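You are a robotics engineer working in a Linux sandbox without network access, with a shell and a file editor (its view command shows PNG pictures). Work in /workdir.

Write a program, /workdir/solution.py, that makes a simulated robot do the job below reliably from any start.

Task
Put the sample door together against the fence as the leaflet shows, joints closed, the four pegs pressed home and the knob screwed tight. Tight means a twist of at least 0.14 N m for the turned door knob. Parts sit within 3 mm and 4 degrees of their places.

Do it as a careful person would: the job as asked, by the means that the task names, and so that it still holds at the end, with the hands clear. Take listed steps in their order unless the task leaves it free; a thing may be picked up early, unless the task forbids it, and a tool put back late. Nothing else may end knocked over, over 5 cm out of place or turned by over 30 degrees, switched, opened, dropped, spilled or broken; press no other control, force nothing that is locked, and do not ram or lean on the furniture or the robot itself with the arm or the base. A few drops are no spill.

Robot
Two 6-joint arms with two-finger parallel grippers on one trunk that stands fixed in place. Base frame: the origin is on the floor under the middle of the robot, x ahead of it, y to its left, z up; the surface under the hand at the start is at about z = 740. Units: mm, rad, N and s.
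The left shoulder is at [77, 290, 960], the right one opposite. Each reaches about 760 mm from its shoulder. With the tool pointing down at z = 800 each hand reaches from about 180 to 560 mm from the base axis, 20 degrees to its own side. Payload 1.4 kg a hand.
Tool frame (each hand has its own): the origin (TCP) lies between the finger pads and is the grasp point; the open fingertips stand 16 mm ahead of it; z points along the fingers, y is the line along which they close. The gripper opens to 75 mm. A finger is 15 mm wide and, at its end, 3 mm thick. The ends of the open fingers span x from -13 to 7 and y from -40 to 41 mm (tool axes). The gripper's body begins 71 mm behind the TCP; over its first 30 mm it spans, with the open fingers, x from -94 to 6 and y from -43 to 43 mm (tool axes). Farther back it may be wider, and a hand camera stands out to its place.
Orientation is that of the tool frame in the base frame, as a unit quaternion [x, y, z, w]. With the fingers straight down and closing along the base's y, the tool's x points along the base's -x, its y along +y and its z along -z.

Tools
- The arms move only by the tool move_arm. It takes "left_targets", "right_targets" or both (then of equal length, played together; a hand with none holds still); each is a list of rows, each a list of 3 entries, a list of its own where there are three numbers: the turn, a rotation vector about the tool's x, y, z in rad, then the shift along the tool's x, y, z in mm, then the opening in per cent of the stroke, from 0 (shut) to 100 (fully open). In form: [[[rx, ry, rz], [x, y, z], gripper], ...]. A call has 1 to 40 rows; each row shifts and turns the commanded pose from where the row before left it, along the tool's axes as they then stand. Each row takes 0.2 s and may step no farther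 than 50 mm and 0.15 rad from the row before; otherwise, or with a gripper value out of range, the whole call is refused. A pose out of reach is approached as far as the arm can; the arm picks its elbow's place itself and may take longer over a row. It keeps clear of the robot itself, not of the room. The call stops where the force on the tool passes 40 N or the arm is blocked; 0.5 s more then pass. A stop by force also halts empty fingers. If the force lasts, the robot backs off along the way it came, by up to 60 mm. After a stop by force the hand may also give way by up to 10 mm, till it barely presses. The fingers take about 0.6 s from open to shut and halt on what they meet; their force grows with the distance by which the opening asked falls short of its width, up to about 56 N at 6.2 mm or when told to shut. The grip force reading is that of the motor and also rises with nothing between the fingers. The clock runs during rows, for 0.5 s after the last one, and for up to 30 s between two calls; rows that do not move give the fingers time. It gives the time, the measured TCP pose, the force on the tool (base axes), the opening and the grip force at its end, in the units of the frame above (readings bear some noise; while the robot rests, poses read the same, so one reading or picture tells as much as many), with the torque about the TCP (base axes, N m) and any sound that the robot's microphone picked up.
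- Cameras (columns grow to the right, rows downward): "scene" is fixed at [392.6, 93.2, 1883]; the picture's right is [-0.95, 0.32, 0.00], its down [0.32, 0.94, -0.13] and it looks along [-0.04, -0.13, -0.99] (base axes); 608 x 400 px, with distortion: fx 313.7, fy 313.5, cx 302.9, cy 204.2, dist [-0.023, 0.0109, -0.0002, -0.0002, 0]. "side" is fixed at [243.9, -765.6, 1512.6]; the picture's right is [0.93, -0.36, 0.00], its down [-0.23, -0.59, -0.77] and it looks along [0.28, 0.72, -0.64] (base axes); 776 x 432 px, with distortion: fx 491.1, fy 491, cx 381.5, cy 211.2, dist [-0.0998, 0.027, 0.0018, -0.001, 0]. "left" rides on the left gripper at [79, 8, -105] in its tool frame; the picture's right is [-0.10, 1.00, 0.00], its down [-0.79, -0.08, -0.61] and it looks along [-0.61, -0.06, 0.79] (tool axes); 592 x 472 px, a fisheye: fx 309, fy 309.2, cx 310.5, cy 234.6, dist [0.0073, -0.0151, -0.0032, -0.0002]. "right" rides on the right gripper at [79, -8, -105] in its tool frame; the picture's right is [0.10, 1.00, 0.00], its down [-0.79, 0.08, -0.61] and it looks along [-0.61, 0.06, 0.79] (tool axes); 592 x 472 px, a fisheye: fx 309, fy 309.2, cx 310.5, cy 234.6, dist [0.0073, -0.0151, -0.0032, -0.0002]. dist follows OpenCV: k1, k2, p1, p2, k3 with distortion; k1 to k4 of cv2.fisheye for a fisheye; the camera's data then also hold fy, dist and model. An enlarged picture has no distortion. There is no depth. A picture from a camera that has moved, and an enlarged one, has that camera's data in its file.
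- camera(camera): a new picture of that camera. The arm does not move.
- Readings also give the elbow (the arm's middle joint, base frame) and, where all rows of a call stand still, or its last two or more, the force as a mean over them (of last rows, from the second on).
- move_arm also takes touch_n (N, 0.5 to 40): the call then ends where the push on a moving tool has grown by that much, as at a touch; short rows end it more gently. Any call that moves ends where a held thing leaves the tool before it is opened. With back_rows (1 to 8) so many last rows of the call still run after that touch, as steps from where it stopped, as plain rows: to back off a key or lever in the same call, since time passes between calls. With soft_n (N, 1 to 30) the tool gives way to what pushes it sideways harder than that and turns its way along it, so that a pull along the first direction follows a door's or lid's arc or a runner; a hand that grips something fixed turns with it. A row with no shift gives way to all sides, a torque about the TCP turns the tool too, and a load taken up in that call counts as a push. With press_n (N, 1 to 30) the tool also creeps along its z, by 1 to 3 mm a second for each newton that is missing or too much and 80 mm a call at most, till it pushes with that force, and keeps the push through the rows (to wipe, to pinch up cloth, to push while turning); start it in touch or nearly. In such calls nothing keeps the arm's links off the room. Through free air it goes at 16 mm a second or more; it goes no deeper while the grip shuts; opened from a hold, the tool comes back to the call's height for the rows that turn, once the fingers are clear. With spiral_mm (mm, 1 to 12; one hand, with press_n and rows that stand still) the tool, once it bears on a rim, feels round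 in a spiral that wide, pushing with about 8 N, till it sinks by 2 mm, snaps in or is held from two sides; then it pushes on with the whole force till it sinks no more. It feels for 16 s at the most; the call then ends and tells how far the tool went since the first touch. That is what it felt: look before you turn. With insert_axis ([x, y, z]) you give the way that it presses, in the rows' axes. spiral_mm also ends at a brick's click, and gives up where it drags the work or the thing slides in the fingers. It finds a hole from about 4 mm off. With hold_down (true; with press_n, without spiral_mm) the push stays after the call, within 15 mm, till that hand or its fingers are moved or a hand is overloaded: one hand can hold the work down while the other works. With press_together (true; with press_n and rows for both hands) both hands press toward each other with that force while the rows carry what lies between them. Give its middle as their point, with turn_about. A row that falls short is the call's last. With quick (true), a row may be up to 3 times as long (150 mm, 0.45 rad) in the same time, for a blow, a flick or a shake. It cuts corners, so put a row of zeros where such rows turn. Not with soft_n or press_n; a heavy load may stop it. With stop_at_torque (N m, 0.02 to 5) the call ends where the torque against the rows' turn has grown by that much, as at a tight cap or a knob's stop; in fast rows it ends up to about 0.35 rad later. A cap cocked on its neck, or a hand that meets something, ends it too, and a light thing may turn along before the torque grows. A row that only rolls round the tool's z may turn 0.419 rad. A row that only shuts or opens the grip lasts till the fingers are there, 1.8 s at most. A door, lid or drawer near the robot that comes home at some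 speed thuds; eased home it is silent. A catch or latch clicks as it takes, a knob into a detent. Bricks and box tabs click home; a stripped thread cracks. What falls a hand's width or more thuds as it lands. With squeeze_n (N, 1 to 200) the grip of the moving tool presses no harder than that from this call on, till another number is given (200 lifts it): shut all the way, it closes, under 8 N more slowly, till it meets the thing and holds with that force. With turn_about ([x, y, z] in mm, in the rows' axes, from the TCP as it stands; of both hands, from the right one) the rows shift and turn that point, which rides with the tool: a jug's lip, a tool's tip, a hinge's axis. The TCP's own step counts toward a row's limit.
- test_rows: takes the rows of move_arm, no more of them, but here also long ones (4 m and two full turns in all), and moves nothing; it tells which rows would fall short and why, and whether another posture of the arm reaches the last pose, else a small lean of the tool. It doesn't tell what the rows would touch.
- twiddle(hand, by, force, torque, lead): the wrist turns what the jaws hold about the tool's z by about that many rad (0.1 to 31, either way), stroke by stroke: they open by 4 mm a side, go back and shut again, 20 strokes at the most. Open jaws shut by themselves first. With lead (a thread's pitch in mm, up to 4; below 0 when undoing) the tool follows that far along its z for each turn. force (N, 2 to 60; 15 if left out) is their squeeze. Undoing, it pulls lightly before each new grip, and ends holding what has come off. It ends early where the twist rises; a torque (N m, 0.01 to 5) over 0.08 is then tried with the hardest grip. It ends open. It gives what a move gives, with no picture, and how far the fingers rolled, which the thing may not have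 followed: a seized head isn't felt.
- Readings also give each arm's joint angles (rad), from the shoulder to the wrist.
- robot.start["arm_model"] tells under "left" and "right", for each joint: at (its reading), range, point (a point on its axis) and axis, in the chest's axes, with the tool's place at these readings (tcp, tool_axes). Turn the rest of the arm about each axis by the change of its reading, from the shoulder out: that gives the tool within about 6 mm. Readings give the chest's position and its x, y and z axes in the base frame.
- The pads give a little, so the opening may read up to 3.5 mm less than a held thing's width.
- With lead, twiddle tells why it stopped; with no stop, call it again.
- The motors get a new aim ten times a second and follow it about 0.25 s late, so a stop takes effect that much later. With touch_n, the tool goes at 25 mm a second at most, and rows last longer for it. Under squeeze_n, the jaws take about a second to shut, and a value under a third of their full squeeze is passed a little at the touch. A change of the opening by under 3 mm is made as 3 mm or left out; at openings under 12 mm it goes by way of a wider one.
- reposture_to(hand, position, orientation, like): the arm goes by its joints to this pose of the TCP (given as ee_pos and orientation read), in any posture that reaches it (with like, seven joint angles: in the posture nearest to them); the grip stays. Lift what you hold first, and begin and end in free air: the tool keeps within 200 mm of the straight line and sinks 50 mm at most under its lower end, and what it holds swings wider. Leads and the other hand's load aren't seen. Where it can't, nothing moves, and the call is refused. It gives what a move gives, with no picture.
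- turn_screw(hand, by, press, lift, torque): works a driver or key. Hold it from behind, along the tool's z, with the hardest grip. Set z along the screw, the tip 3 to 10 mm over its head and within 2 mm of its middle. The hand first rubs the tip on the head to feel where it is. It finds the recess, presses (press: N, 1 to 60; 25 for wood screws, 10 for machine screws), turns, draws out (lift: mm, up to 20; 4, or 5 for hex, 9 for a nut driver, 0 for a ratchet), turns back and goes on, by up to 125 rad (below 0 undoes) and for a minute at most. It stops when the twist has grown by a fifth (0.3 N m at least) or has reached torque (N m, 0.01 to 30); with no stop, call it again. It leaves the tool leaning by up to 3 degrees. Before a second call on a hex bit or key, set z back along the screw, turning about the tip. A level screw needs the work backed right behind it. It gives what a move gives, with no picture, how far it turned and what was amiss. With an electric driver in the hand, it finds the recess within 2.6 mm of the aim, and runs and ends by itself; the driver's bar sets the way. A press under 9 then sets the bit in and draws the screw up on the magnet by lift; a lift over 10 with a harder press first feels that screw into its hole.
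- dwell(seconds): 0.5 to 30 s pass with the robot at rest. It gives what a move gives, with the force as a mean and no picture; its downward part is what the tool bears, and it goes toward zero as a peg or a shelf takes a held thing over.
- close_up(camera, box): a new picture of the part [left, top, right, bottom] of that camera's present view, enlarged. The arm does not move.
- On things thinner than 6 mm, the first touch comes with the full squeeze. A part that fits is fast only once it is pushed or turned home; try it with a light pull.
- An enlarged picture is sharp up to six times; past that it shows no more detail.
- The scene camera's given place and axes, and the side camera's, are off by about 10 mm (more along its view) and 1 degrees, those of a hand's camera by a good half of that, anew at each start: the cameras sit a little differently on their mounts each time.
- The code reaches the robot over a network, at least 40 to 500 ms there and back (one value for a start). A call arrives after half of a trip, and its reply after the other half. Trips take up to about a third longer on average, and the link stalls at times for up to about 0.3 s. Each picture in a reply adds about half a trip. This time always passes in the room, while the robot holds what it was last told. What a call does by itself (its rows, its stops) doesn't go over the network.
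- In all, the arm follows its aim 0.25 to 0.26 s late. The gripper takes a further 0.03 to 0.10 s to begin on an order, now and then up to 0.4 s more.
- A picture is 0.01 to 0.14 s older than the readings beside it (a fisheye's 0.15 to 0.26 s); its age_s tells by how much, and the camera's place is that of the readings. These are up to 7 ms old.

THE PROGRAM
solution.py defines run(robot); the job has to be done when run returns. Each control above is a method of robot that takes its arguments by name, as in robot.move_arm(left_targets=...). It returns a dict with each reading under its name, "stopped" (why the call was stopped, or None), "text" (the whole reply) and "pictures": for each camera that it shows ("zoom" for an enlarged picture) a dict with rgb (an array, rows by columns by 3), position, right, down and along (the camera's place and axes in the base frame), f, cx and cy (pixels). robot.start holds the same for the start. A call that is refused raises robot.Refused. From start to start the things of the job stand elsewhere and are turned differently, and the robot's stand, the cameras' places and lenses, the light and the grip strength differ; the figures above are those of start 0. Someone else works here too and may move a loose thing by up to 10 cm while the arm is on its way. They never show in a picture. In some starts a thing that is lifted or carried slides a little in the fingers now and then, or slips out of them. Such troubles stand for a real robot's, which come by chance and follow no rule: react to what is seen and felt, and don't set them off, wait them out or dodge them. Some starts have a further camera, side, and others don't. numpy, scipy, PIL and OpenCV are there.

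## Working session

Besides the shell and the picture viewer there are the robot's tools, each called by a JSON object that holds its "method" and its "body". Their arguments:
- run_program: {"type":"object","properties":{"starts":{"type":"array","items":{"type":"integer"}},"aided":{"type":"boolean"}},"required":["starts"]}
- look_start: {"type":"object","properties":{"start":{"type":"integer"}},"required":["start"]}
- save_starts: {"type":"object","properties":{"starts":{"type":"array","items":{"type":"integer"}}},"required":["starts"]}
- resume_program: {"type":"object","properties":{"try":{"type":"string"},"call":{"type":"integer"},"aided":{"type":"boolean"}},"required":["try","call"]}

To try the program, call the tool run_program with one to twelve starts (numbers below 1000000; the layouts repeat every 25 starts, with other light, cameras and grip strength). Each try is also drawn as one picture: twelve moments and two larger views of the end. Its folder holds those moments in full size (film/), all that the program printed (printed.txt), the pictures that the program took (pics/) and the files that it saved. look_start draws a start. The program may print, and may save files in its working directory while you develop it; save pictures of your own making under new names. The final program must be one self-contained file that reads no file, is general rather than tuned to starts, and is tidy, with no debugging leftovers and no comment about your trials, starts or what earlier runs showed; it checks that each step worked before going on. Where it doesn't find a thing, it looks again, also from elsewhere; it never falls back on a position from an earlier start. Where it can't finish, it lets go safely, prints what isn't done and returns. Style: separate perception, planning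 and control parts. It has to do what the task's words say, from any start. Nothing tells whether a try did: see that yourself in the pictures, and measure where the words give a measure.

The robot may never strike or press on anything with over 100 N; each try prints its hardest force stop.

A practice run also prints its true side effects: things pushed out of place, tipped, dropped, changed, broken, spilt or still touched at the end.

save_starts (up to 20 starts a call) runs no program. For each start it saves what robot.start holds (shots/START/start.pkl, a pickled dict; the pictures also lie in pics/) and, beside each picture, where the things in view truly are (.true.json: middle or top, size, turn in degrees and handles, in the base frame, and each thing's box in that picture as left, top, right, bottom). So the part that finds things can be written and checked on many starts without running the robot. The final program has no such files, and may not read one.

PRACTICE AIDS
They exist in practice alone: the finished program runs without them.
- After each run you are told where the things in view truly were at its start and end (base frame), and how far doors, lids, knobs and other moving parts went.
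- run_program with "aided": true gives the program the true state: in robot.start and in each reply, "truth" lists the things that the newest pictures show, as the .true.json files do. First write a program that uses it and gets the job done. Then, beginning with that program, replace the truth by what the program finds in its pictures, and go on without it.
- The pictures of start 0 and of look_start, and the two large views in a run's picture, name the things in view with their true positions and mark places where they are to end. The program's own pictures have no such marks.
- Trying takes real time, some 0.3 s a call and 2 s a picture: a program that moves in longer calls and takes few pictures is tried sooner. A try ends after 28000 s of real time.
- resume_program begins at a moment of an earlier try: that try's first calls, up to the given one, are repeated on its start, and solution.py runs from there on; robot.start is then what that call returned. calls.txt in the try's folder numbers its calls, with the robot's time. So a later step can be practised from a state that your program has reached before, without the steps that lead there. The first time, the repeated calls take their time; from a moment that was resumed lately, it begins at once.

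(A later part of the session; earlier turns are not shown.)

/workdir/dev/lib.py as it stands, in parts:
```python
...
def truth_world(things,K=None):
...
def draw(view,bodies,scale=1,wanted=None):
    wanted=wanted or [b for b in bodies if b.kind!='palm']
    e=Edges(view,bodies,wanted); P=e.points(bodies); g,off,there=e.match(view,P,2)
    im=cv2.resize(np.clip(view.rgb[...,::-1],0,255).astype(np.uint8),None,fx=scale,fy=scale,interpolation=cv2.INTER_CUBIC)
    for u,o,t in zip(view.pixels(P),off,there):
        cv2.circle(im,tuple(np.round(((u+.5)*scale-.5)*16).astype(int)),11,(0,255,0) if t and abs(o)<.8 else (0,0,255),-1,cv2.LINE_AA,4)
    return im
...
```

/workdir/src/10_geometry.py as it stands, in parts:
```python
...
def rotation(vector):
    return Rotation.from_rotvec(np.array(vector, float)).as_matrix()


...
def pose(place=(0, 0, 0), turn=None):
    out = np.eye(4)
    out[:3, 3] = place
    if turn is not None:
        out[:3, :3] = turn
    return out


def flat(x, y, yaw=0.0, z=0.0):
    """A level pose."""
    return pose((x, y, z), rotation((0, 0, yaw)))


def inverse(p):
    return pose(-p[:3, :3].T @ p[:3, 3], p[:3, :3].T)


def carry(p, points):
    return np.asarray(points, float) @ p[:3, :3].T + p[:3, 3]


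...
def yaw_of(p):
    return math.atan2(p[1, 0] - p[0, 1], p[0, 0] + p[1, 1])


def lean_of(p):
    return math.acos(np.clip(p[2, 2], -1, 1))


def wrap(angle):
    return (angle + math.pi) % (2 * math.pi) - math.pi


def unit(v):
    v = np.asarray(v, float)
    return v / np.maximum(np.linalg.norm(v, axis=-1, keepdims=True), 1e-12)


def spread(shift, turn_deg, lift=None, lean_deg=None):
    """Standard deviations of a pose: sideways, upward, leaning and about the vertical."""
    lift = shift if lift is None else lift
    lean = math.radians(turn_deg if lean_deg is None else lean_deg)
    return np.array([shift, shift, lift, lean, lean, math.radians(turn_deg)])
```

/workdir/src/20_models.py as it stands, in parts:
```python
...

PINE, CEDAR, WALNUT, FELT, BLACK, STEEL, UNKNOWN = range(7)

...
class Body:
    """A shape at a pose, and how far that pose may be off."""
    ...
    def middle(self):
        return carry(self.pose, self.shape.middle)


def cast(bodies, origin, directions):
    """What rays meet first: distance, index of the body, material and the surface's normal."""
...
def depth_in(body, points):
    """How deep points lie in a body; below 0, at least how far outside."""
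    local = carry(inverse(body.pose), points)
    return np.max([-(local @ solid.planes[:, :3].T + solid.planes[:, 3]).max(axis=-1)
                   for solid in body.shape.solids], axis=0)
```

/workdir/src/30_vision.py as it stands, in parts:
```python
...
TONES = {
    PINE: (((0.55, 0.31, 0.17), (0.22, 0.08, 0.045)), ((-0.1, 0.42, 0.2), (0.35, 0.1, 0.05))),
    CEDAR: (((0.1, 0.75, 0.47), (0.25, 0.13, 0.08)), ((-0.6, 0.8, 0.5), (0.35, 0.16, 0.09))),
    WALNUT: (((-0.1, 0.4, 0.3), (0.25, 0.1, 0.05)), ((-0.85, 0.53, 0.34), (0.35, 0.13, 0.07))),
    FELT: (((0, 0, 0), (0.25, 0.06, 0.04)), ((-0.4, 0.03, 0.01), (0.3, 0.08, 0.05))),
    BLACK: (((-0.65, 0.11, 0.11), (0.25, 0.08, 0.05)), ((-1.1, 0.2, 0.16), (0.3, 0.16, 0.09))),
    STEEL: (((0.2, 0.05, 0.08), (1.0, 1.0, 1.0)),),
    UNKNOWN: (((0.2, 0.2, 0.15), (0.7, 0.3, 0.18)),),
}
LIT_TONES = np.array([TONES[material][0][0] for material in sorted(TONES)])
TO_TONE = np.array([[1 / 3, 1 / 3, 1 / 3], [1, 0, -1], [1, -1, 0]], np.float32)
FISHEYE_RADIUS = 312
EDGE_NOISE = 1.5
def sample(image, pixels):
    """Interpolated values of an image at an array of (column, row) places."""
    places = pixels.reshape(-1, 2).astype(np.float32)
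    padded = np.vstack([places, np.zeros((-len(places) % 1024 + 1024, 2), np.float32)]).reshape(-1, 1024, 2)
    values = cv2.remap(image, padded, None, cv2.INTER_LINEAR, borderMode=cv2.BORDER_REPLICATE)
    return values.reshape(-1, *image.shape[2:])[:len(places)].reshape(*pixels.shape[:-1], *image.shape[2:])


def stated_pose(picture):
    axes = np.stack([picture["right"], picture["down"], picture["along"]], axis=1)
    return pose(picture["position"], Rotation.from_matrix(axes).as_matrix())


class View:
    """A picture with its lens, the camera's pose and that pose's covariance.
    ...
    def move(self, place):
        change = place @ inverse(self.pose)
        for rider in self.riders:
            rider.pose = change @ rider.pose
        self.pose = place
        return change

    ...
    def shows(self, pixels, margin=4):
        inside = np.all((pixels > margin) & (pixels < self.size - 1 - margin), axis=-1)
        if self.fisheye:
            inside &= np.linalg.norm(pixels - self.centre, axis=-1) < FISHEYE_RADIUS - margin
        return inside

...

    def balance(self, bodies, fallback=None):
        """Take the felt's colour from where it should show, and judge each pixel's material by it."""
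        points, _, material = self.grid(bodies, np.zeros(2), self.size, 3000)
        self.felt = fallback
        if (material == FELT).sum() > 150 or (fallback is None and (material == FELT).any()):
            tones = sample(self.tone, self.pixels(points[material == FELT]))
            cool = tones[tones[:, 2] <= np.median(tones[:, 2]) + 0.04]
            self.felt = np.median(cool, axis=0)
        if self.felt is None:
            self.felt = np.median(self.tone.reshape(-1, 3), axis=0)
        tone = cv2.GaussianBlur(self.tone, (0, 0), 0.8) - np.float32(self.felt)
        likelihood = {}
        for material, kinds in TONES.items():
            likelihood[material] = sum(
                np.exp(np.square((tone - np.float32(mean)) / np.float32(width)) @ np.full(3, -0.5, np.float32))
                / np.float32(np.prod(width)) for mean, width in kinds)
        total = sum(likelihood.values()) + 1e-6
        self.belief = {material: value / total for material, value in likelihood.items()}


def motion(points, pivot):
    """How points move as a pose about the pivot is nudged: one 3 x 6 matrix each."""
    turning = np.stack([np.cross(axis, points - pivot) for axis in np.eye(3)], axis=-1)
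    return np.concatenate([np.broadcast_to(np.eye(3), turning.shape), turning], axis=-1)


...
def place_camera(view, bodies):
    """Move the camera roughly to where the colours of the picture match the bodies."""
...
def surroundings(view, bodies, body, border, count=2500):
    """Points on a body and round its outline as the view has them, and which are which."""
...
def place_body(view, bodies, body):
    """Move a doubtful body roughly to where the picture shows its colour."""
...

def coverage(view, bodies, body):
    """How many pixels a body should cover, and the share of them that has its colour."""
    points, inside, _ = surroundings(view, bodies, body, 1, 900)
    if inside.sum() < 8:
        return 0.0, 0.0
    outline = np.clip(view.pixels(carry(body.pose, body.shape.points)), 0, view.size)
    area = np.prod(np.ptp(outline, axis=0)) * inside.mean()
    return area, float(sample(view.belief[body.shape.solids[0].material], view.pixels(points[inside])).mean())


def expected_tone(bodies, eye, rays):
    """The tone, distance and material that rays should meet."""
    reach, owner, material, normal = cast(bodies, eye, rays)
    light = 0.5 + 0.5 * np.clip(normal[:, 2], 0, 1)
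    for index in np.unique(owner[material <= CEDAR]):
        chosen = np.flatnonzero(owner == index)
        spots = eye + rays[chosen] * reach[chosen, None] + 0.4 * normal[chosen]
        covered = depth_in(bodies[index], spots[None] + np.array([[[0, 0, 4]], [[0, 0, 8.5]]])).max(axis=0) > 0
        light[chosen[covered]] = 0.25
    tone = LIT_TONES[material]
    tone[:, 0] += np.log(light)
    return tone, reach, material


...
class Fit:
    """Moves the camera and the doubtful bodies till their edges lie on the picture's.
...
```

View /tmp/m1.png

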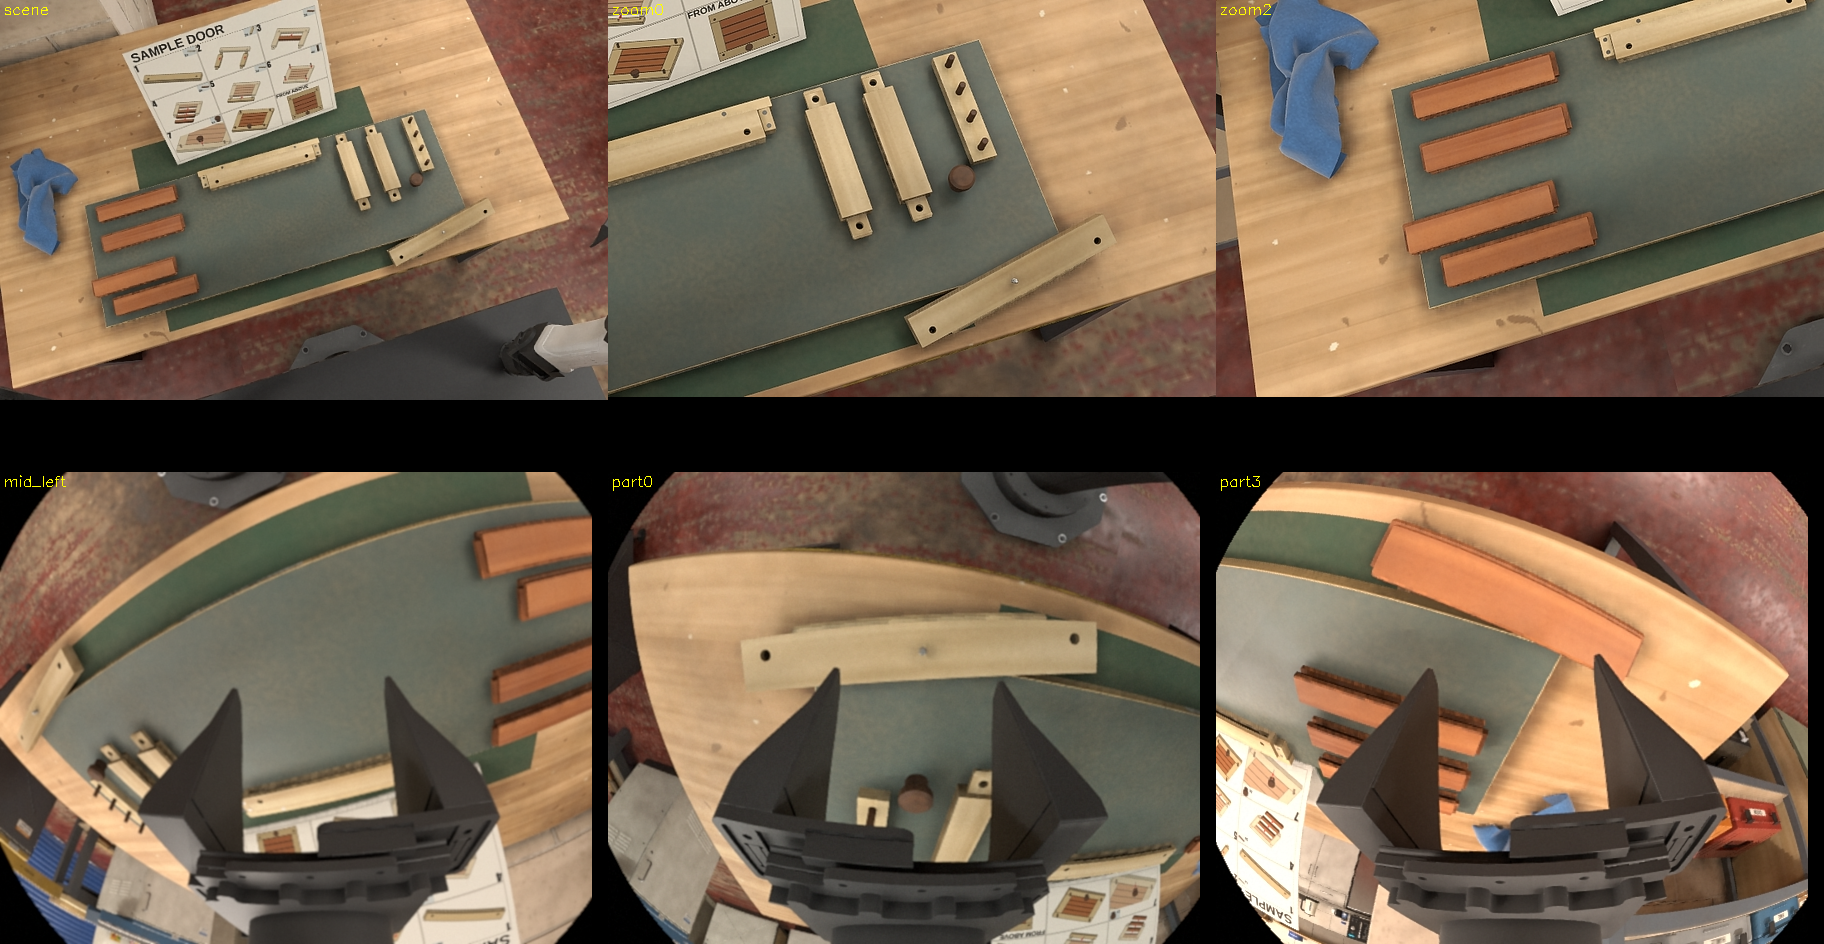

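```bash
cd /workdir; python3 - <<'E'
p='src/30_vision.py'; s=open(p).read()
old=s[s.index("        likelihood = {}\n"):s.index("        total = sum(likelihood")]
new='''        likelihood = dict.fromkeys(TONES, 0)
        for material, kinds in TONES.items():
            for mean, width in self.exposed(kinds):
                misfit = np.square((tone - np.float32(mean)) / np.float32(width)) @ np.full(3, -0.5, np.float32)
                likelihood[material] += np.exp(misfit) / np.float32(np.prod(width))
'''
s=s.replace(old,new)
s=s.replace('''    def balance(self, bodies, fallback=None):''','''    def exposed(self, kinds):
        """A material's tones, and what becomes of the lit one where the picture is too bright for it."""
        mean, width = np.array(kinds[0])
        bright = np.linalg.solve(TO_TONE, self.felt + mean + (0.12, 0, 0))
        if bright.max() <= WHITE:
            return kinds
        glaring = TO_TONE @ np.minimum(bright, WHITE) - self.felt
        return (*kinds, (glaring, width + 0.25 * np.abs(glaring - mean)))

    def balance(self, bodies, fallback=None):''')
s=s.replace("FISHEYE_RADIUS = 312","WHITE = math.log(255 + 6)\nFISHEYE_RADIUS = 312")
open(p,'w').write(s)
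E
cat > src/35_search.py <<'E'

# ----------------------------------------------------------------------------
# Perception: finding things
# ----------------------------------------------------------------------------

LOOSE_PARTS = {"grooved stile": 1, "tongued stile": 1, "rail": 2, "board": 4, "knob": 1, "peg": 4}
FLAT_PARTS = ("grooved stile", "tongued stile", "rail", "board")
SEARCH_HALF = KIT_HALF + (130, 150)
FIXED_CAMERA = np.diag(spread(0.01, 0.001) ** 2)


def level_doubt(shift, turn_deg):
    """The doubt of a thing that is known to stand squarely on something level."""
    return spread(shift, turn_deg, 0.05, 0.03)


def ground(bodies, points):
    """The height of whatever lies highest at these places."""
    sky = np.array([0, 0, 5e4])
    rays = unit(points.reshape(-1, 3) * (1, 1, 0) - sky)
    reach = cast(bodies, sky, rays)[0]
    return np.maximum(sky[2] + reach * rays[:, 2], -KIT_HEIGHT).reshape(points.shape[:-1])


def resting(kind, x, y, yaw, bodies):
    """How a thing with its middle over (x, y) would lie on the kit, the table and these bodies."""
    shape = SHAPES[kind]
    if kind not in FLAT_PARTS:
        height = float(ground(bodies, np.array([x, y, 0.0])))
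        return Body(kind, flat(x, y, yaw, height), level_doubt(3, 0.01))
    sole = shape.corners[shape.corners[:, 2] < 0.1]
    xs, ys = (np.linspace(low, high, int((high - low) / 6) + 2) for low, high in zip(sole.min(0)[:2], sole.max(0)[:2]))
    sole = np.array(box(xs, ys, (0,))) - (0, 0, THICKNESS / 2)
    rolls, pitches = np.radians(np.arange(-39, 40, 3)), np.radians(np.arange(-12, 12.1, 1.5))
    leans = [(a, b, 0) for a in rolls for b in pitches] if len(xs) > len(ys) else [(b, a, 0) for a in rolls for b in pitches]
    turns = rotation((0, 0, yaw)) @ rotation(leans)
    points = np.einsum("kij,nj->kni", turns, sole) + (x, y, 0)
    heights = (ground(bodies, points) - points[..., 2]).max(axis=1)
    best = np.argmin(heights + np.linalg.norm(leans, axis=1))
    place = pose((x, y, heights[best]), turns[best]) @ pose((0, 0, -THICKNESS / 2))
    near_edge = abs(np.max(np.abs((x, y)) - KIT_HALF)) < 6
    sure = lean_of(place) < 0.01 and not near_edge
    return Body(kind, place, level_doubt(3, 2) if sure else spread(4, 3, 4, 9))


def plan_view(views, bodies, material, height, cell):
    """A map from above of where the views show a material that none of the bodies accounts for."""
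    xs, ys = (np.arange(-half, half, cell) for half in SEARCH_HALF)
    points = np.stack(np.meshgrid(xs, ys, [height], indexing="ij"), axis=-1).reshape(-1, 3)
    total, count = np.zeros(len(points)), np.full(len(points), 1e-6)
    for view in views:
        pixels = view.pixels(points)
        shown = np.flatnonzero(view.shows(pixels))
        belief = sample(view.belief[material], pixels[shown])
        likely = belief > 0.1
        eye = view.pose[:3, 3]
        met = cast(bodies + view.riders, eye, unit(points[shown[likely]] - eye))[2]
        belief[likely] *= ~np.isin(met, (material, BLACK)) | (material == FELT)
        total[shown] += belief
        count[shown] += 1
    return (total / count).reshape(len(xs), len(ys)).astype(np.float32)


def stencil(shape, place, cell, border):
    """Weights that take the mean over a shape's outline from above, less the mean of a border round it."""
    half = int((np.linalg.norm(shape.high - shape.low) / 2 + border) / cell) + 2
    inside = np.zeros((2 * half + 1,) * 2, np.uint8)
    for solid in shape.solids:
        corners = (carry(place, solid.corners)[:, 1::-1] / cell + half) * 16
        cv2.fillConvexPoly(inside, cv2.convexHull(corners.round().astype(np.int32)), 1, shift=4)
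    away = cv2.distanceTransform(1 - inside, cv2.DIST_L2, 3) * cell
    rim = (away > 0.3 * border) & (away <= border)
    return (inside / inside.sum() - rim / rim.sum()).astype(np.float32)


def peaks(chart, cell, shape, lying, yaws, border, count):
    """The best places (score, x, y, yaw) for a shape on a map."""
    scores = np.array([cv2.filter2D(chart, -1, stencil(shape, flat(0, 0, yaw) @ lying, cell, border),
                                    borderType=cv2.BORDER_CONSTANT) for yaw in yaws])
    best = scores.max(axis=0)
    found = []
    for _ in range(count):
        i, j = np.unravel_index(best.argmax(), best.shape)
        found.append((best[i, j], i * cell - SEARCH_HALF[0], j * cell - SEARCH_HALF[1], yaws[scores[:, i, j].argmax()]))
        cv2.circle(best, (int(j), int(i)), int(25 / cell), -1.0, -1)
    return found


def find_kit(picture, guess):
    """A view of the kit from a fixed camera, found from a guess of the kit's pose in the base frame."""
    kit = Body("kit", np.eye(4))
    view = View(picture, inverse(guess) @ stated_pose(picture), np.diag(spread(20, 1.0) ** 2))
    view.balance([kit])
    chart = plan_view([view], [], FELT, 0, 5)
    score, x, y, yaw = peaks(chart, 5, kit.shape, np.eye(4), np.radians(np.arange(-20, 21, 2)), 25, 1)[0]
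    view.move(inverse(flat(x, y, yaw)) @ view.pose)
    view.balance([kit])
    view.covariance = about_origin(view.pose, np.diag(spread(6, 1.0, 12, 1.0) ** 2))
    Fit(view, [kit], [kit], {}, (5, 4, 3, 2))
    return view if score > 0.3 else None


def about_origin(place, covariance):
    """The covariance of a pose that rides on a frame with the given covariance."""
    lever = np.vstack([motion(place[None, :3, 3], np.zeros(3))[0], np.eye(6)[3:]])
    return lever @ covariance @ lever.T + FIXED_CAMERA


def examine(view, bodies, body):
    """Fit one body to a view whose camera is known. Tells how well it fits, from 0 to 1."""
    covariance, view.covariance = view.covariance, FIXED_CAMERA
    everything = bodies + view.riders + [body] * (body not in bodies)
    prior = body.pose
    place_body(view, everything, body)
    fit = Fit(view, everything, [body], {body: prior}, (4, 3, 2))
    view.covariance = covariance
    return fit.shares[body] * min(1.0, coverage(view, everything, body)[1] / 0.5) * (fit.counts[body] > 12)


def clearest(views, point):
    return min(views, key=lambda view: np.max(np.abs(view.pixels(point) / view.size - 0.5)))


def reversed_body(body):
    """A flat part turned end for end in its place."""
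    return Body(body.kind, body.pose @ flat(0, 0, math.pi), body.doubt)


def guesses(views, bodies, kind, count):
    """Poses in which a missing thing may lie, by the outline of its colour."""
    shape = SHAPES[kind]
    material = shape.solids[0].material
    yaws = np.radians(np.arange(0, 180, 5))
    if kind in FLAT_PARTS:
        chart = plan_view(views, bodies, material, THICKNESS - 4, 2.5)
        for score, x, y, yaw in peaks(chart, 2.5, shape, np.eye(4), yaws, 12, count):
            if score > 0.25:
                body = resting(kind, x, y, yaw, bodies[:1])
                yield [body, reversed_body(body)]
        return
    chart = plan_view(views, bodies, material, shape.high[0], 1.5)
    lying = pose((0, 0, shape.high[0]), rotation((0, math.pi / 2, 0))) @ pose(-shape.middle)
    for score, x, y, yaw in peaks(chart, 1.5, shape, lying, yaws[::3], 8, count):
        if score > 0.2:
            eye = clearest(views, np.array([x, y, 0])).pose[:3, 3]
            foot = eye + (np.array([x, y, shape.high[0]]) - eye) * (eye[2] - shape.middle[2]) / (eye[2] - shape.high[0])
            upright = resting(kind, foot[0], foot[1], 0, bodies)
            height = float(ground(bodies, np.array([x, y, 0.0])))
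            yield [upright] + [Body(kind, flat(x, y, yaw + turn, height) @ lying, spread(3, 10, 1.5, 6))
                               for turn in (0, math.pi)]


def search(views, bodies, kind, missing):
    """Find up to so many things of a kind that the bodies don't account for."""
    rated = []
    for options in guesses(views, bodies, kind, missing + 2):
        view = clearest(views, options[0].middle)
        rated.append(max(((examine(view, bodies, body), body) for body in options), key=lambda pair: pair[0]))
    found = []
    for score, body in sorted(rated, key=lambda pair: -pair[0]):
        if score > 0.3 and all(depth_in(other, carry(body.pose, body.shape.points)).max() < 5 for other in found):
            found.append(body)
    return found[:missing]
E
cat > dev/t_search.py <<'E'
import sys; sys.path.insert(0,'/workdir/dev')
from lib import *
import glob,lib
ims=[]
_ex=lib.examine; SC={}
def ex(view,bodies,body):
    r=_ex(view,bodies,body); SC.setdefault(body.kind,[]).append(round(float(r),2)); return r
lib.examine=ex
for run in sys.argv[1:] or sorted(glob.glob('runs/01[12]_start*')):
    L=pickle.load(open(run+'/log.pkl','rb')); P={d['tag'][4:]:(list(d['pics'].values())[0],d) for d in L if d['tag'].startswith('pic')}
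    K,TB=truth_world(L[0]['truth']); t0=time.time(); SC.clear()
    v=find_kit(P['scene'][0],flat(485,-30,0,757)); Kf=stated_pose(P['scene'][0])@inverse(v.pose); print(run,'kit',gap(K,Kf)*[1,1,1,57,57,57],v.felt)
    kit=Body('kit',np.eye(4)); B=[kit,Body('grooved stile',flat(112,0),level_doubt(2,1))]; V=[]
    for i in range(3):
        p=P[f'zoom{i}'][0]; C=inverse(Kf)@stated_pose(p); z=View(p,C,about_origin(C,np.diag(spread(2,.2,4,.3)**2))); z.balance(B); f=Fit(z,B,B,{},(5,4,3,2)); V.append(z)
    for x in HOLDER_XS:
        b=Body('peg',flat(x,HOLDER_Y,0,2),level_doubt(.5,.01))
        if lib.examine(clearest(V,b.middle),B,b)>.3: B.append(b)
    for kind,n in LOOSE_PARTS.items():
        n-=sum(b.kind==kind for b in B)
        if n: B+=search(V,B,kind,n)
    print(' ',SC,'%.1fs'%(time.time()-t0))
    out=''
    for t in TB[1:]:
        c=[b for b in B if b.kind==t.kind]; b=min(c,key=lambda b:np.linalg.norm(b.middle-t.middle)) if c else None
        if b is None: out+=f' MISSING {t.kind}'; continue
        d=b.middle-t.middle; dy=np.degrees(wrap(yaw_of(b.pose)-yaw_of(t.pose)))*(t.kind in FLAT_PARTS)
        if np.linalg.norm(d)>2.5 or abs(dy)>2 or lean_of(b.pose)>.02: out+=f' | {t.kind} {d} yaw {dy:.0f} lean {np.degrees(lean_of(b.pose)):.0f}/{np.degrees(lean_of(t.pose)):.0f}'
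    print(' ',out)
    pickle.dump([(b.kind,b.pose,b.doubt) for b in B],open(run+'/found.pkl','wb'))
    for i in(0,2): cv2.imwrite(f'/tmp/z_{run.split("start")[1]}_{i}.png',draw(V[i],B))
E
python3 dev/t_search.py
```

```text
runs/011_start12 kit [-58.66 -31.    15.88  -0.52   0.1   -0.54] [ 4.56  0.11 -0.03]
  {'peg': [0.0, 0.0, 0.0, 0.0, 0.38, 0.25, 0.24, 0.12, 0.0, 0.0, 0.15, 0.06, 0.16, 0.22, 0.1, 0.15, 0.34, 0.47, 0.45, 0.16, 0.24, 0.21], 'tongued stile': [0.34, 0.2, 0.33, 0.18, 0.28, 0.2], 'rail': [0.64, 0.56, 0.6, 0.59, 0.38, 0.36, 0.38, 0.35], 'board': [0.59, 0.41, 0.53, 0.46, 0.63, 0.43, 0.52, 0.36, 0.47, 0.32, 0.38, 0.55], 'knob': [0.88, 0.27, 0.23, 0.06, 0.03, 0.07, 0.17, 0.19, 0.26]} 8.8s
   | tongued stile [344.81 372.71 -12.5 ] yaw 168 lean 0/19 | rail [49.76  1.37  0.  ] yaw -0 lean 0/0 | rail [50.09  0.75  0.  ] yaw -0 lean 0/0 | board [102.65  39.82  -0.  ] yaw 0 lean 0/0 | board [49.65  1.82 -0.  ] yaw 0 lean 0/0 | board [49.57  1.29  0.  ] yaw 0 lean 0/0 | board [-24.43   1.29   0.  ] yaw 0 lean 0/0 | peg [-222.17  368.4   -19.  ] yaw -0 lean 0/0 | peg [-260.17  368.4   -19.  ] yaw -0 lean 0/0 | peg [-298.17  368.4   -19.  ] yaw -0 lean 0/0 | peg [-336.17  368.4   -19.  ] yaw -0 lean 0/0 | knob [51.15  0.03 -0.  ] yaw -0 lean 0/0
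runs/012_start1 kit [-32.34 -12.09  -8.94   0.59  -0.51   0.32] [ 4.65  0.03 -0.06]
  {'peg': [0.0, 0.0, 0.0, 0.0, 0.31, 0.12, 0.42, 0.31, 0.29, 0.23, 0.08, 0.45, 0.46, 0.35, 0.28, 0.21, 0.1, 0.15, 0.2, 0.0, 0.17, 0.12], 'tongued stile': [0.36, 0.17, 0.36, 0.18, 0.32, 0.19], 'rail': [0.54, 0.63, 0.63, 0.62, 0.29, 0.32, 0.46, 0.49], 'board': [0.59, 0.4, 0.77, 0.67, 0.65, 0.35, 0.27, 0.57, 0.25, 0.54, 0.47, 0.34], 'knob': [0.8, 0.38, 0.31, 0.2, 0.2, 0.14, 0.17, 0.17, 0.28]} 8.9s
   | tongued stile [298.78 315.36 -17.  ] yaw 0 lean 0/0 | rail [50.53  1.56  0.  ] yaw 180 lean 0/0 | rail [51.    0.78  0.  ] yaw 0 lean 0/0 | board [50.49  2.23 11.  ] yaw -179 lean 0/33 | board [49.86  1.89 -0.  ] yaw 0 lean 0/0 | board [-24.14   1.89  -0.  ] yaw 0 lean 0/0 | board [-24.41   1.69  -0.  ] yaw 0 lean 0/0 | peg [-198.45  -85.37  -32.45] yaw -0 lean 90/0 | peg [-236.45  -85.37  -32.45] yaw -0 lean 90/0 | peg [-274.45  -85.37  -32.45] yaw -0 lean 90/0 | peg [-312.45  -85.37  -32.45] yaw -0 lean 90/0 | knob [51.9   0.03 -0.  ] yaw 0 lean 0/0
runs/012_start13 kit [-31.4  -14.04 -10.41   1.17  -1.78  -1.18] [ 4.4   0.06 -0.03]
  {'peg': [0.0, 0.0, 0.0, 0.0, 0.2, 0.55, 0.58, 0.31, 0.3, 0.21, 0.27, 0.33, 0.28, 0.05, 0.19, 0.18, 0.11, 0.23, 0.25, 0.35, 0.48, 0.43], 'tongued stile': [0.29, 0.19, 0.33, 0.19, 0.31, 0.14], 'rail': [0.56, 0.55, 0.74, 0.69, 0.32, 0.36, 0.29, 0.3], 'board': [0.53, 0.42, 0.57, 0.61, 0.38, 0.45, 0.56, 0.35, 0.3, 0.34, 0.3, 0.37], 'knob': [0.92, 0.21, 0.22, 0.23, 0.15, 0.14, 0.22, 0.27, 0.26]} 8.8s
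   | tongued stile [323.13 321.55 -17.  ] yaw -171 lean 0/0 | rail [51.7   1.86  0.  ] yaw -0 lean 0/0 | rail [50.79  0.93  0.66] yaw 0 lean 2/0 | board [51.   1.5  1. ] yaw -1 lean 0/16 | board [50.38  3.3  -0.  ] yaw 0 lean 0/0 | board [-23.62   3.3   -0.  ] yaw 0 lean 0/0 | board [-24.9    2.47   0.  ] yaw 0 lean 0/0 | peg [-213.01    9.88  -19.  ] yaw -0 lean 0/0 | peg [-211.31 -133.2   -31.61] yaw -0 lean 89/0 | peg [-249.31 -133.2   -31.61] yaw -0 lean 89/0 | peg [-287.31 -133.2   -31.61] yaw -0 lean 89/0 | knob [48.35  4.43 14.  ] yaw 0 lean 0/0
runs/012_start15 kit [-46.75   5.    -4.31   0.12   0.05  -0.28] [4.64 0.16 0.01]
  {'peg': [0.24, 0.0, 0.0, 0.0, 0.34, 0.52, 0.54, 0.31, 0.38, 0.42, 0.22, 0.45, 0.47, 0.23, 0.41, 0.35, 0.06, 0.08, 0.23, 0.03, 0.15, 0.07], 'tongued stile': [0.35, 0.19, 0.24, 0.18, 0.33, 0.22], 'rail': [0.58, 0.6, 0.59, 0.59, 0.35, 0.37, 0.34, 0.38], 'board': [0.76, 0.48, 0.6, 0.36, 0.63, 0.4, 0.48, 0.3, 0.47, 0.38, 0.29, 0.37], 'knob': [0.94, 0.3, 0.22, 0.3, 0.22, 0.24, 0.3, 0.29, 0.26]} 8.0s
   | tongued stile [297.87 275.47 -17.  ] yaw -1 lean 0/0 | rail [50.08  0.59  0.  ] yaw -180 lean 0/0 | rail [50.27  0.08  0.  ] yaw 0 lean 0/0 | board [47.43  0.74 17.  ] yaw 0 lean 0/0 | board [49.93  1.04 -0.  ] yaw 0 lean 0/0 | board [-24.07   1.04  -0.  ] yaw 0 lean 0/0 | board [-23.94   1.03   0.  ] yaw 0 lean 0/0 | peg [-204.58  514.46  -32.54] yaw 0 lean 90/0 | peg [-242.58  514.46  -32.54] yaw 0 lean 90/0 | peg [-280.58  514.46  -32.54] yaw 0 lean 90/0 | peg [-318.58  514.46  -32.54] yaw 0 lean 90/0 | knob [48.01  5.1  14.  ] yaw 0 lean 0/0
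runs/012_start5 kit [-39.6   14.24 -17.54   1.1    0.22   0.53] [ 4.58  0.06 -0.05]
  {'peg': [0.0, 0.01, 0.01, 0.0, 0.18, 0.18, 0.19, 0.28, 0.26, 0.1, 0.13, 0.21, 0.3, 0.03, 0.21, 0.18, 0.02, 0.13, 0.1, 0.34, 0.33, 0.36], 'tongued stile': [0.72, 0.38, 0.25, 0.17, 0.24, 0.17], 'rail': [0.88, 0.56, 0.72, 0.84, 0.54, 0.42, 0.43, 0.31], 'board': [0.53, 0.57, 0.61, 0.36, 0.55, 0.37, 0.38, 0.52, 0.5, 0.29, 0.41, 0.41], 'knob': [0.95, 0.22, 0.26, 0.18, 0.19, 0.1, 0.08, 0.09, 0.15]} 8.0s
   | tongued stile [46.77 -0.09  0.  ] yaw 0 lean 0/0 | rail [47.93  1.15  0.  ] yaw 0 lean 0/0 | rail [52.36  0.46 -2.3 ] yaw 0 lean 5/0 | board [48.6  -0.57  0.  ] yaw 0 lean 0/0 | board [48.85  0.46  0.  ] yaw -0 lean 0/0 | board [-17.15  19.46   0.  ] yaw 3 lean 0/0 | board [-31.19 -18.18   0.  ] yaw -3 lean 0/0 | peg [-247.41  138.54  -32.34] yaw 0 lean 90/0 | peg [-285.41  138.54  -32.34] yaw 0 lean 90/0 | peg [-323.41  138.54  -32.34] yaw 0 lean 90/0 | peg [-361.41  138.54  -32.34] yaw 0 lean 90/0 | knob [48.35  0.45 -0.  ] yaw 0 lean 0/0
runs/012_start6 kit [-51.82 -32.15  -4.86  -0.73   0.47   0.18] [4.75 0.14 0.01]
  {'peg': [0.0, 0.0, 0.0, 0.0, 0.12, 0.21, 0.45, 0.12, 0.12, 0.01, 0.19, 0.39, 0.42, 0.03, 0.14, 0.01, 0.47, 0.39, 0.35, 0.03, 0.22, 0.16], 'tongued stile': [0.34, 0.19, 0.33, 0.16, 0.67, 0.29], 'rail': [0.49, 0.52, 0.52, 0.57, 0.36, 0.35, 0.35, 0.37], 'board': [0.46, 0.6, 0.58, 0.38, 0.57, 0.3, 0.37, 0.57, 0.34, 0.4, 0.24, 0.43], 'knob': [0.88, 0.32, 0.24, 0.12, 0.1, 0.07, 0.06, 0.1, 0.1]} 8.0s
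   | tongued stile [49.73  1.28  0.  ] yaw 0 lean 0/0 | rail [50.3   1.01  0.  ] yaw 180 lean 0/0 | rail [49.83  0.57  0.  ] yaw 180 lean 0/0 | board [50.69  0.9  -0.  ] yaw 0 lean 0/0 | board [49.72  1.29 -0.  ] yaw -0 lean 0/0 | board [-24.28   1.29  -0.  ] yaw -0 lean 0/0 | board [-23.82   1.3    0.  ] yaw 0 lean 0/0 | peg [-232.81  437.84  -32.39] yaw -0 lean 90/0 | peg [-270.81  437.84  -32.39] yaw -0 lean 90/0 | peg [-308.81  437.84  -32.39] yaw -0 lean 90/0 | peg [-346.81  437.84  -32.39] yaw -0 lean 90/0 | knob [50.93 -0.55 -0.  ] yaw 0 lean 0/0
runs/012_start8 kit [-70.08   2.11  -4.83   0.83   0.23   0.8 ] [ 4.42  0.05 -0.04]
  {'peg': [0.02, 0.0, 0.0, 0.0, 0.38, 0.38, 0.45, 0.4, 0.16, 0.24, 0.17, 0.22, 0.22, 0.19, 0.08, 0.15, 0.36, 0.35, 0.41, 0.12, 0.06, 0.03], 'tongued stile': [0.28, 0.18, 0.41, 0.19, 0.24, 0.16], 'rail': [0.62, 0.61, 0.67, 0.64, 0.33, 0.35, 0.37, 0.39], 'board': [0.89, 0.57, 0.57, 0.46, 0.57, 0.38, 0.5, 0.35, 0.42, 0.53, 0.42, 0.36], 'knob': [0.43, 0.23, 0.23, 0.28, 0.2, 0.17, 0.05, 0.25, 0.16]} 8.4s
   | tongued stile [299.1  276.92 -17.  ] yaw 0 lean 0/0 | rail [50.21  1.44  0.  ] yaw 0 lean 0/0 | rail [50.38  0.82  0.  ] yaw 0 lean 0/0 | board [171.67 291.79   3.  ] yaw -17 lean 0/18 | board [49.67  1.79 -0.  ] yaw 0 lean 0/0 | board [-24.33   1.79  -0.  ] yaw 0 lean 0/0 | board [-24.89   1.45  -0.  ] yaw 0 lean 0/0 | peg [-198.67 -191.    -19.  ] yaw -0 lean 0/0 | peg [-236.67 -191.    -19.  ] yaw -0 lean 0/0 | peg [-274.67 -191.    -19.  ] yaw -0 lean 0/0 | peg [-312.67 -191.    -19.  ] yaw -0 lean 0/0 | knob [47.65  5.57 14.  ] yaw 0 lean 0/0
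```

```bash
cd /workdir; cat >> dev/lib.py <<'E'
def classes(v):
    col={PINE:(150,230,240),CEDAR:(40,60,230),WALNUT:(200,0,200),FELT:(200,120,0),BLACK:(0,0,0),STEEL:(128,128,128),UNKNOWN:(128,128,128)}
    return sum(v.belief[m][...,None]*np.array(c) for m,c in col.items()).clip(0,255).astype(np.uint8)
E
cat > /tmp/a.py <<'E'
import sys; sys.path.insert(0,'/workdir/dev')
from lib import *
ims=[]
for run in('011_start12','012_start1','012_start6'):
    L=pickle.load(open(f'runs/{run}/log.pkl','rb')); P={d['tag'][4:]:(list(d['pics'].values())[0],d) for d in L if d['tag'].startswith('pic')}
    K,TB=truth_world(L[0]['truth']); p=P['scene'][0]
    v=View(p,inverse(K)@stated_pose(p),np.diag(spread(10,1)**2)); v.balance(TB); ims.append(classes(v))
    place_camera(v,TB); Fit(v,TB,TB,{})
    for n,pt in dict(green=(-175,0,-17),green2=(175,150,-17),table=(0,-500,-17),table2=(-180,400,-17),felt=(0,0,0),felt2=(-120,100,0),felt3=(-130,-150,0),felt4=(0,415,0),stile=(112,0,18),board=(112,305,18)).items(): print(n,sample(cv2.GaussianBlur(v.tone,(0,0),1.),v.pixels(np.array([pt],float)))[0]-v.felt,end=' ')
    print()
cv2.imwrite('/tmp/m1.png',np.hstack(ims))
E
python3 /tmp/a.py
```

```text
green [-0.33 -0.02 -0.13] green2 [-0.28  0.04 -0.07] table [0.54 0.43 0.25] table2 [0.46 0.44 0.24] felt [ 0.05 -0.01 -0.01] felt2 [-0.16  0.02  0.02] felt3 [ 0.02 -0.01  0.  ] felt4 [0.02 0.   0.  ] stile [0.6  0.31 0.17] board [0.12 0.76 0.48] 
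green [-0.24 -0.02 -0.12] green2 [-0.26  0.05 -0.05] table [0.59 0.39 0.23] table2 [0.1  0.73 0.45] felt [ 0.08 -0.01 -0.01] felt2 [-0.07  0.02  0.02] felt3 [-0.07  0.    0.  ] felt4 [ 0.    0.01 -0.01] stile [0.62 0.31 0.17] board [0.17 0.76 0.47] 
green [-0.22 -0.03 -0.14] green2 [-0.16  0.05 -0.08] table [0.49 0.37 0.22] table2 [0.42 0.41 0.23] felt [ 0.01 -0.   -0.  ] felt2 [-0.25  0.01  0.01] felt3 [-0.14  0.01  0.01] felt4 [-0.01  0.01 -0.  ] stile [0.59 0.24 0.11] board [0.21 0.75 0.45] 
```

View /tmp/m1.png

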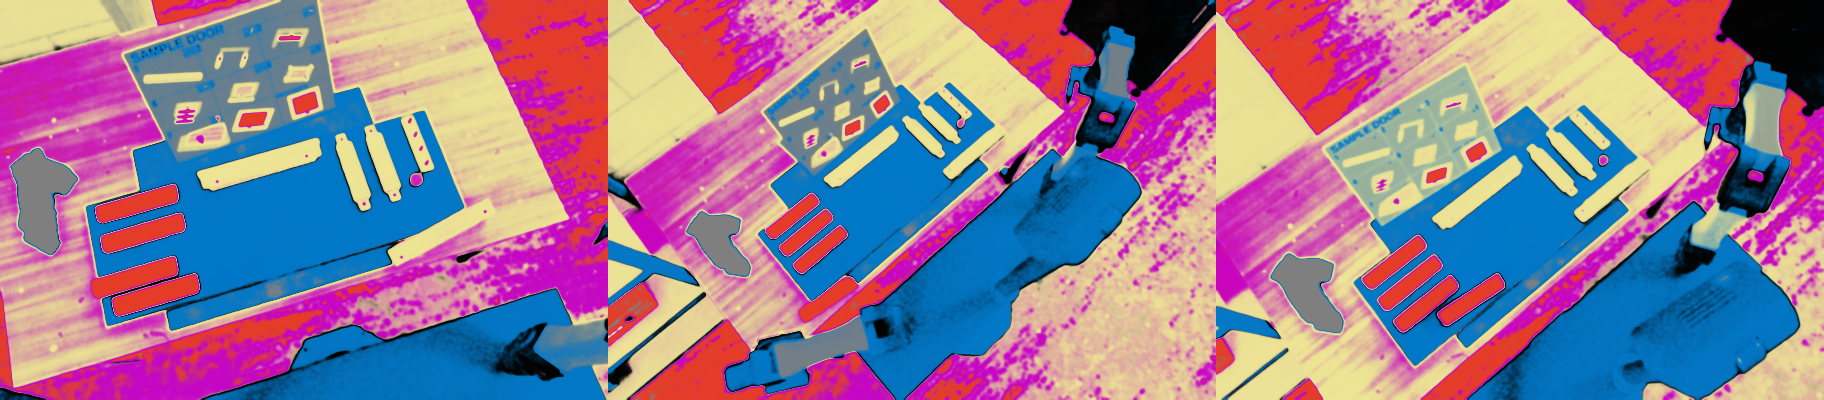

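```bash
cd /workdir; python3 - <<'E'
p='src/30_vision.py'; s=open(p).read()
s=s.replace('''    UNKNOWN: (((0.2, 0.2, 0.15), (0.7, 0.3, 0.18)),),
}''','''    UNKNOWN: (((0.2, 0.2, 0.15), (0.7, 0.3, 0.18)),),
    TABLE: (((0.45, 0.44, 0.245), (0.25, 0.07, 0.035)),),
    DESK_MAT: (((-0.25, 0.0, -0.12), (0.25, 0.07, 0.045)),),
}''')
s=s.replace("PINE: (((0.55, 0.31, 0.17), (0.22, 0.08, 0.045))","PINE: (((0.55, 0.3, 0.16), (0.22, 0.06, 0.03))")
s=s.replace("WALNUT: (((-0.1, 0.4, 0.3), (0.25, 0.1, 0.05))","WALNUT: (((-0.15, 0.4, 0.3), (0.2, 0.09, 0.045))")
s=s.replace("((-0.4, 0.03, 0.01), (0.3, 0.08, 0.05))","((-0.4, 0.04, 0.02), (0.3, 0.08, 0.045))")
old=s[s.index("def coverage("):s.index("def expected_tone")]
s=s.replace(old,'''def standing_out(view, bodies, body):
    """By how much more a body's colour shows on it than round it, from 0 to 1; None if it is out of sight."""
    points, inside, around = surroundings(view, bodies, body, 7, 1500)
    if inside.sum() < 12:
        return None
    belief = sample(view.belief[body.shape.solids[0].material], view.pixels(points))
    return float(max(0.0, belief[inside].mean() - belief[around].sum() / max(around.sum(), 1)))


''')
open(p,'w').write(s)
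p='src/20_models.py'; s=open(p).read()
s=s.replace("STEEL, UNKNOWN = range(7)","STEEL, UNKNOWN, TABLE, DESK_MAT = range(9)")
open(p,'w').write(s)
p='src/35_search.py'; s=open(p).read()
s=s.replace("    return fit.shares[body] * min(1.0, coverage(view, everything, body)[1] / 0.5) * (fit.counts[body] > 12)","    return fit.shares[body] * math.sqrt(standing_out(view, everything, body) or 0.0)")
s=s.replace('''    chart = plan_view([view], [], FELT, 0, 5)
''','''    chart = sum(plan_view([view], [], material, 0, 5) for material in (FELT, PINE, CEDAR))
''').replace("~np.isin(met, (material, BLACK)) | (material == FELT)","~np.isin(met, (material, BLACK))")
open(p,'w').write(s)
p='dev/lib.py'; s=open(p).read().replace("UNKNOWN:(128,128,128)}","UNKNOWN:(128,128,128),TABLE:(255,255,255),DESK_MAT:(0,120,0)}"); open(p,'w').write(s)
p='dev/t_search.py'; s=open(p).read()
s=s.replace("    print(' ',SC,","    print(' ',' '.join(k[:5]+':'+','.join('%d'%(100*x) for x in v) for k,v in SC.items()),").replace("{t.kind} {d} yaw","{t.kind[:5]} {d.round()} yaw").replace("print(' ',out)","print(' ',out[:300])")
open(p,'w').write(s)
E
python3 dev/t_search.py
```

```text
runs/011_start12 kit [ -9.71 -30.16  16.2   -0.94  -0.55  -0.54] [ 4.58  0.11 -0.02]
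  peg:51,43,40,53 tongu:53,69,20,21,19,18 rail:56,48,52,49,31,27,32,28 board:57,36,48,32,61,40,49,33,42,26,41,26 knob:72,21,21,10,9,13,0,1,2 8.0s
   | tongu [-1.  0. -0.] yaw 1 lean 19/19
runs/012_start1 kit [ 17.28 -11.5   -9.24   0.41  -1.08   0.48] [ 4.68  0.03 -0.05]
  peg:53,46,53,52 tongu:66,30,44,26,47,28 rail:50,50,57,54,25,28,23,26 board:56,38,64,35,56,38,26,55,40,27,38,26 knob:65,28,17,13,12,15,6,11,9 7.9s
   | board [ 4.  1. -6.] yaw -179 lean 0/33 | groov [3. 0. 0.] yaw -0 lean 0/0
runs/012_start13 kit [ 18.47 -12.16 -10.77  -0.11  -1.73  -1.49] [ 4.43  0.06 -0.03]
  peg:44,41,53,54 tongu:60,31,20,35,20,28 rail:54,50,64,56,25,28,24,25 board:53,40,49,46,53,31,37,61,24,28,38,30 knob:85,21,20,15,12,12,14,18,17 7.4s
   | board [1. 1. 1.] yaw -0 lean 11/16
runs/012_start15 kit [ 4.94  5.16 -5.51 -0.16  0.51 -0.28] [4.66 0.16 0.01]
  peg:47,50,46,47 tongu:69,42,44,33,44,35 rail:50,48,52,49,28,30,28,30 board:51,35,61,38,57,34,60,34,36,26,33,25 knob:79,24,21,8,9,11,0,1,0 7.8s
   | groov [ 3. -0.  0.] yaw -0 lean 0/0
runs/012_start5 kit [  7.67  15.27 -12.69   0.6   -1.13   0.46] [ 4.59  0.06 -0.05]
  peg:42,40,39,34 tongu:61,31,41,27,43,27 rail:82,49,66,77,37,31,41,33 board:51,28,56,52,53,34,36,52,37,17,31,18 knob:85,19,23,20,17,9,4,6,4 7.8s
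   | rail [1. 0. 2.] yaw 1 lean 3/0 | board [-0. -1.  2.] yaw 0 lean 8/0
runs/012_start6 kit [  0.64 -31.5   -6.83  -1.1    1.05   0.08] [4.8  0.14 0.02]
  peg:48,50,45,42 tongu:46,18,28,14,28,14 rail:45,40,44,47,24,25,26,25 board:54,30,56,35,55,28,35,53,40,23,38,22 knob:74,24,17,3,7,7,4,4,6 7.1s
   | rail [-1. -0.  0.] yaw 180 lean 0/0
runs/012_start8 kit [-20.01   3.44  -6.07   0.56   0.3    0.97] [ 4.45  0.05 -0.03]
  peg:53,50,50,51 tongu:67,31,45,26,46,26 rail:56,52,60,54,31,31,27,26 board:51,43,53,34,51,42,80,54,36,32,37,26 knob:80,24,18,5,9,8,12,11,16 7.1s
   | board [0. 1. 1.] yaw 1 lean 20/18 | groov [3. 0. 0.] yaw -0 lean 0/0
```

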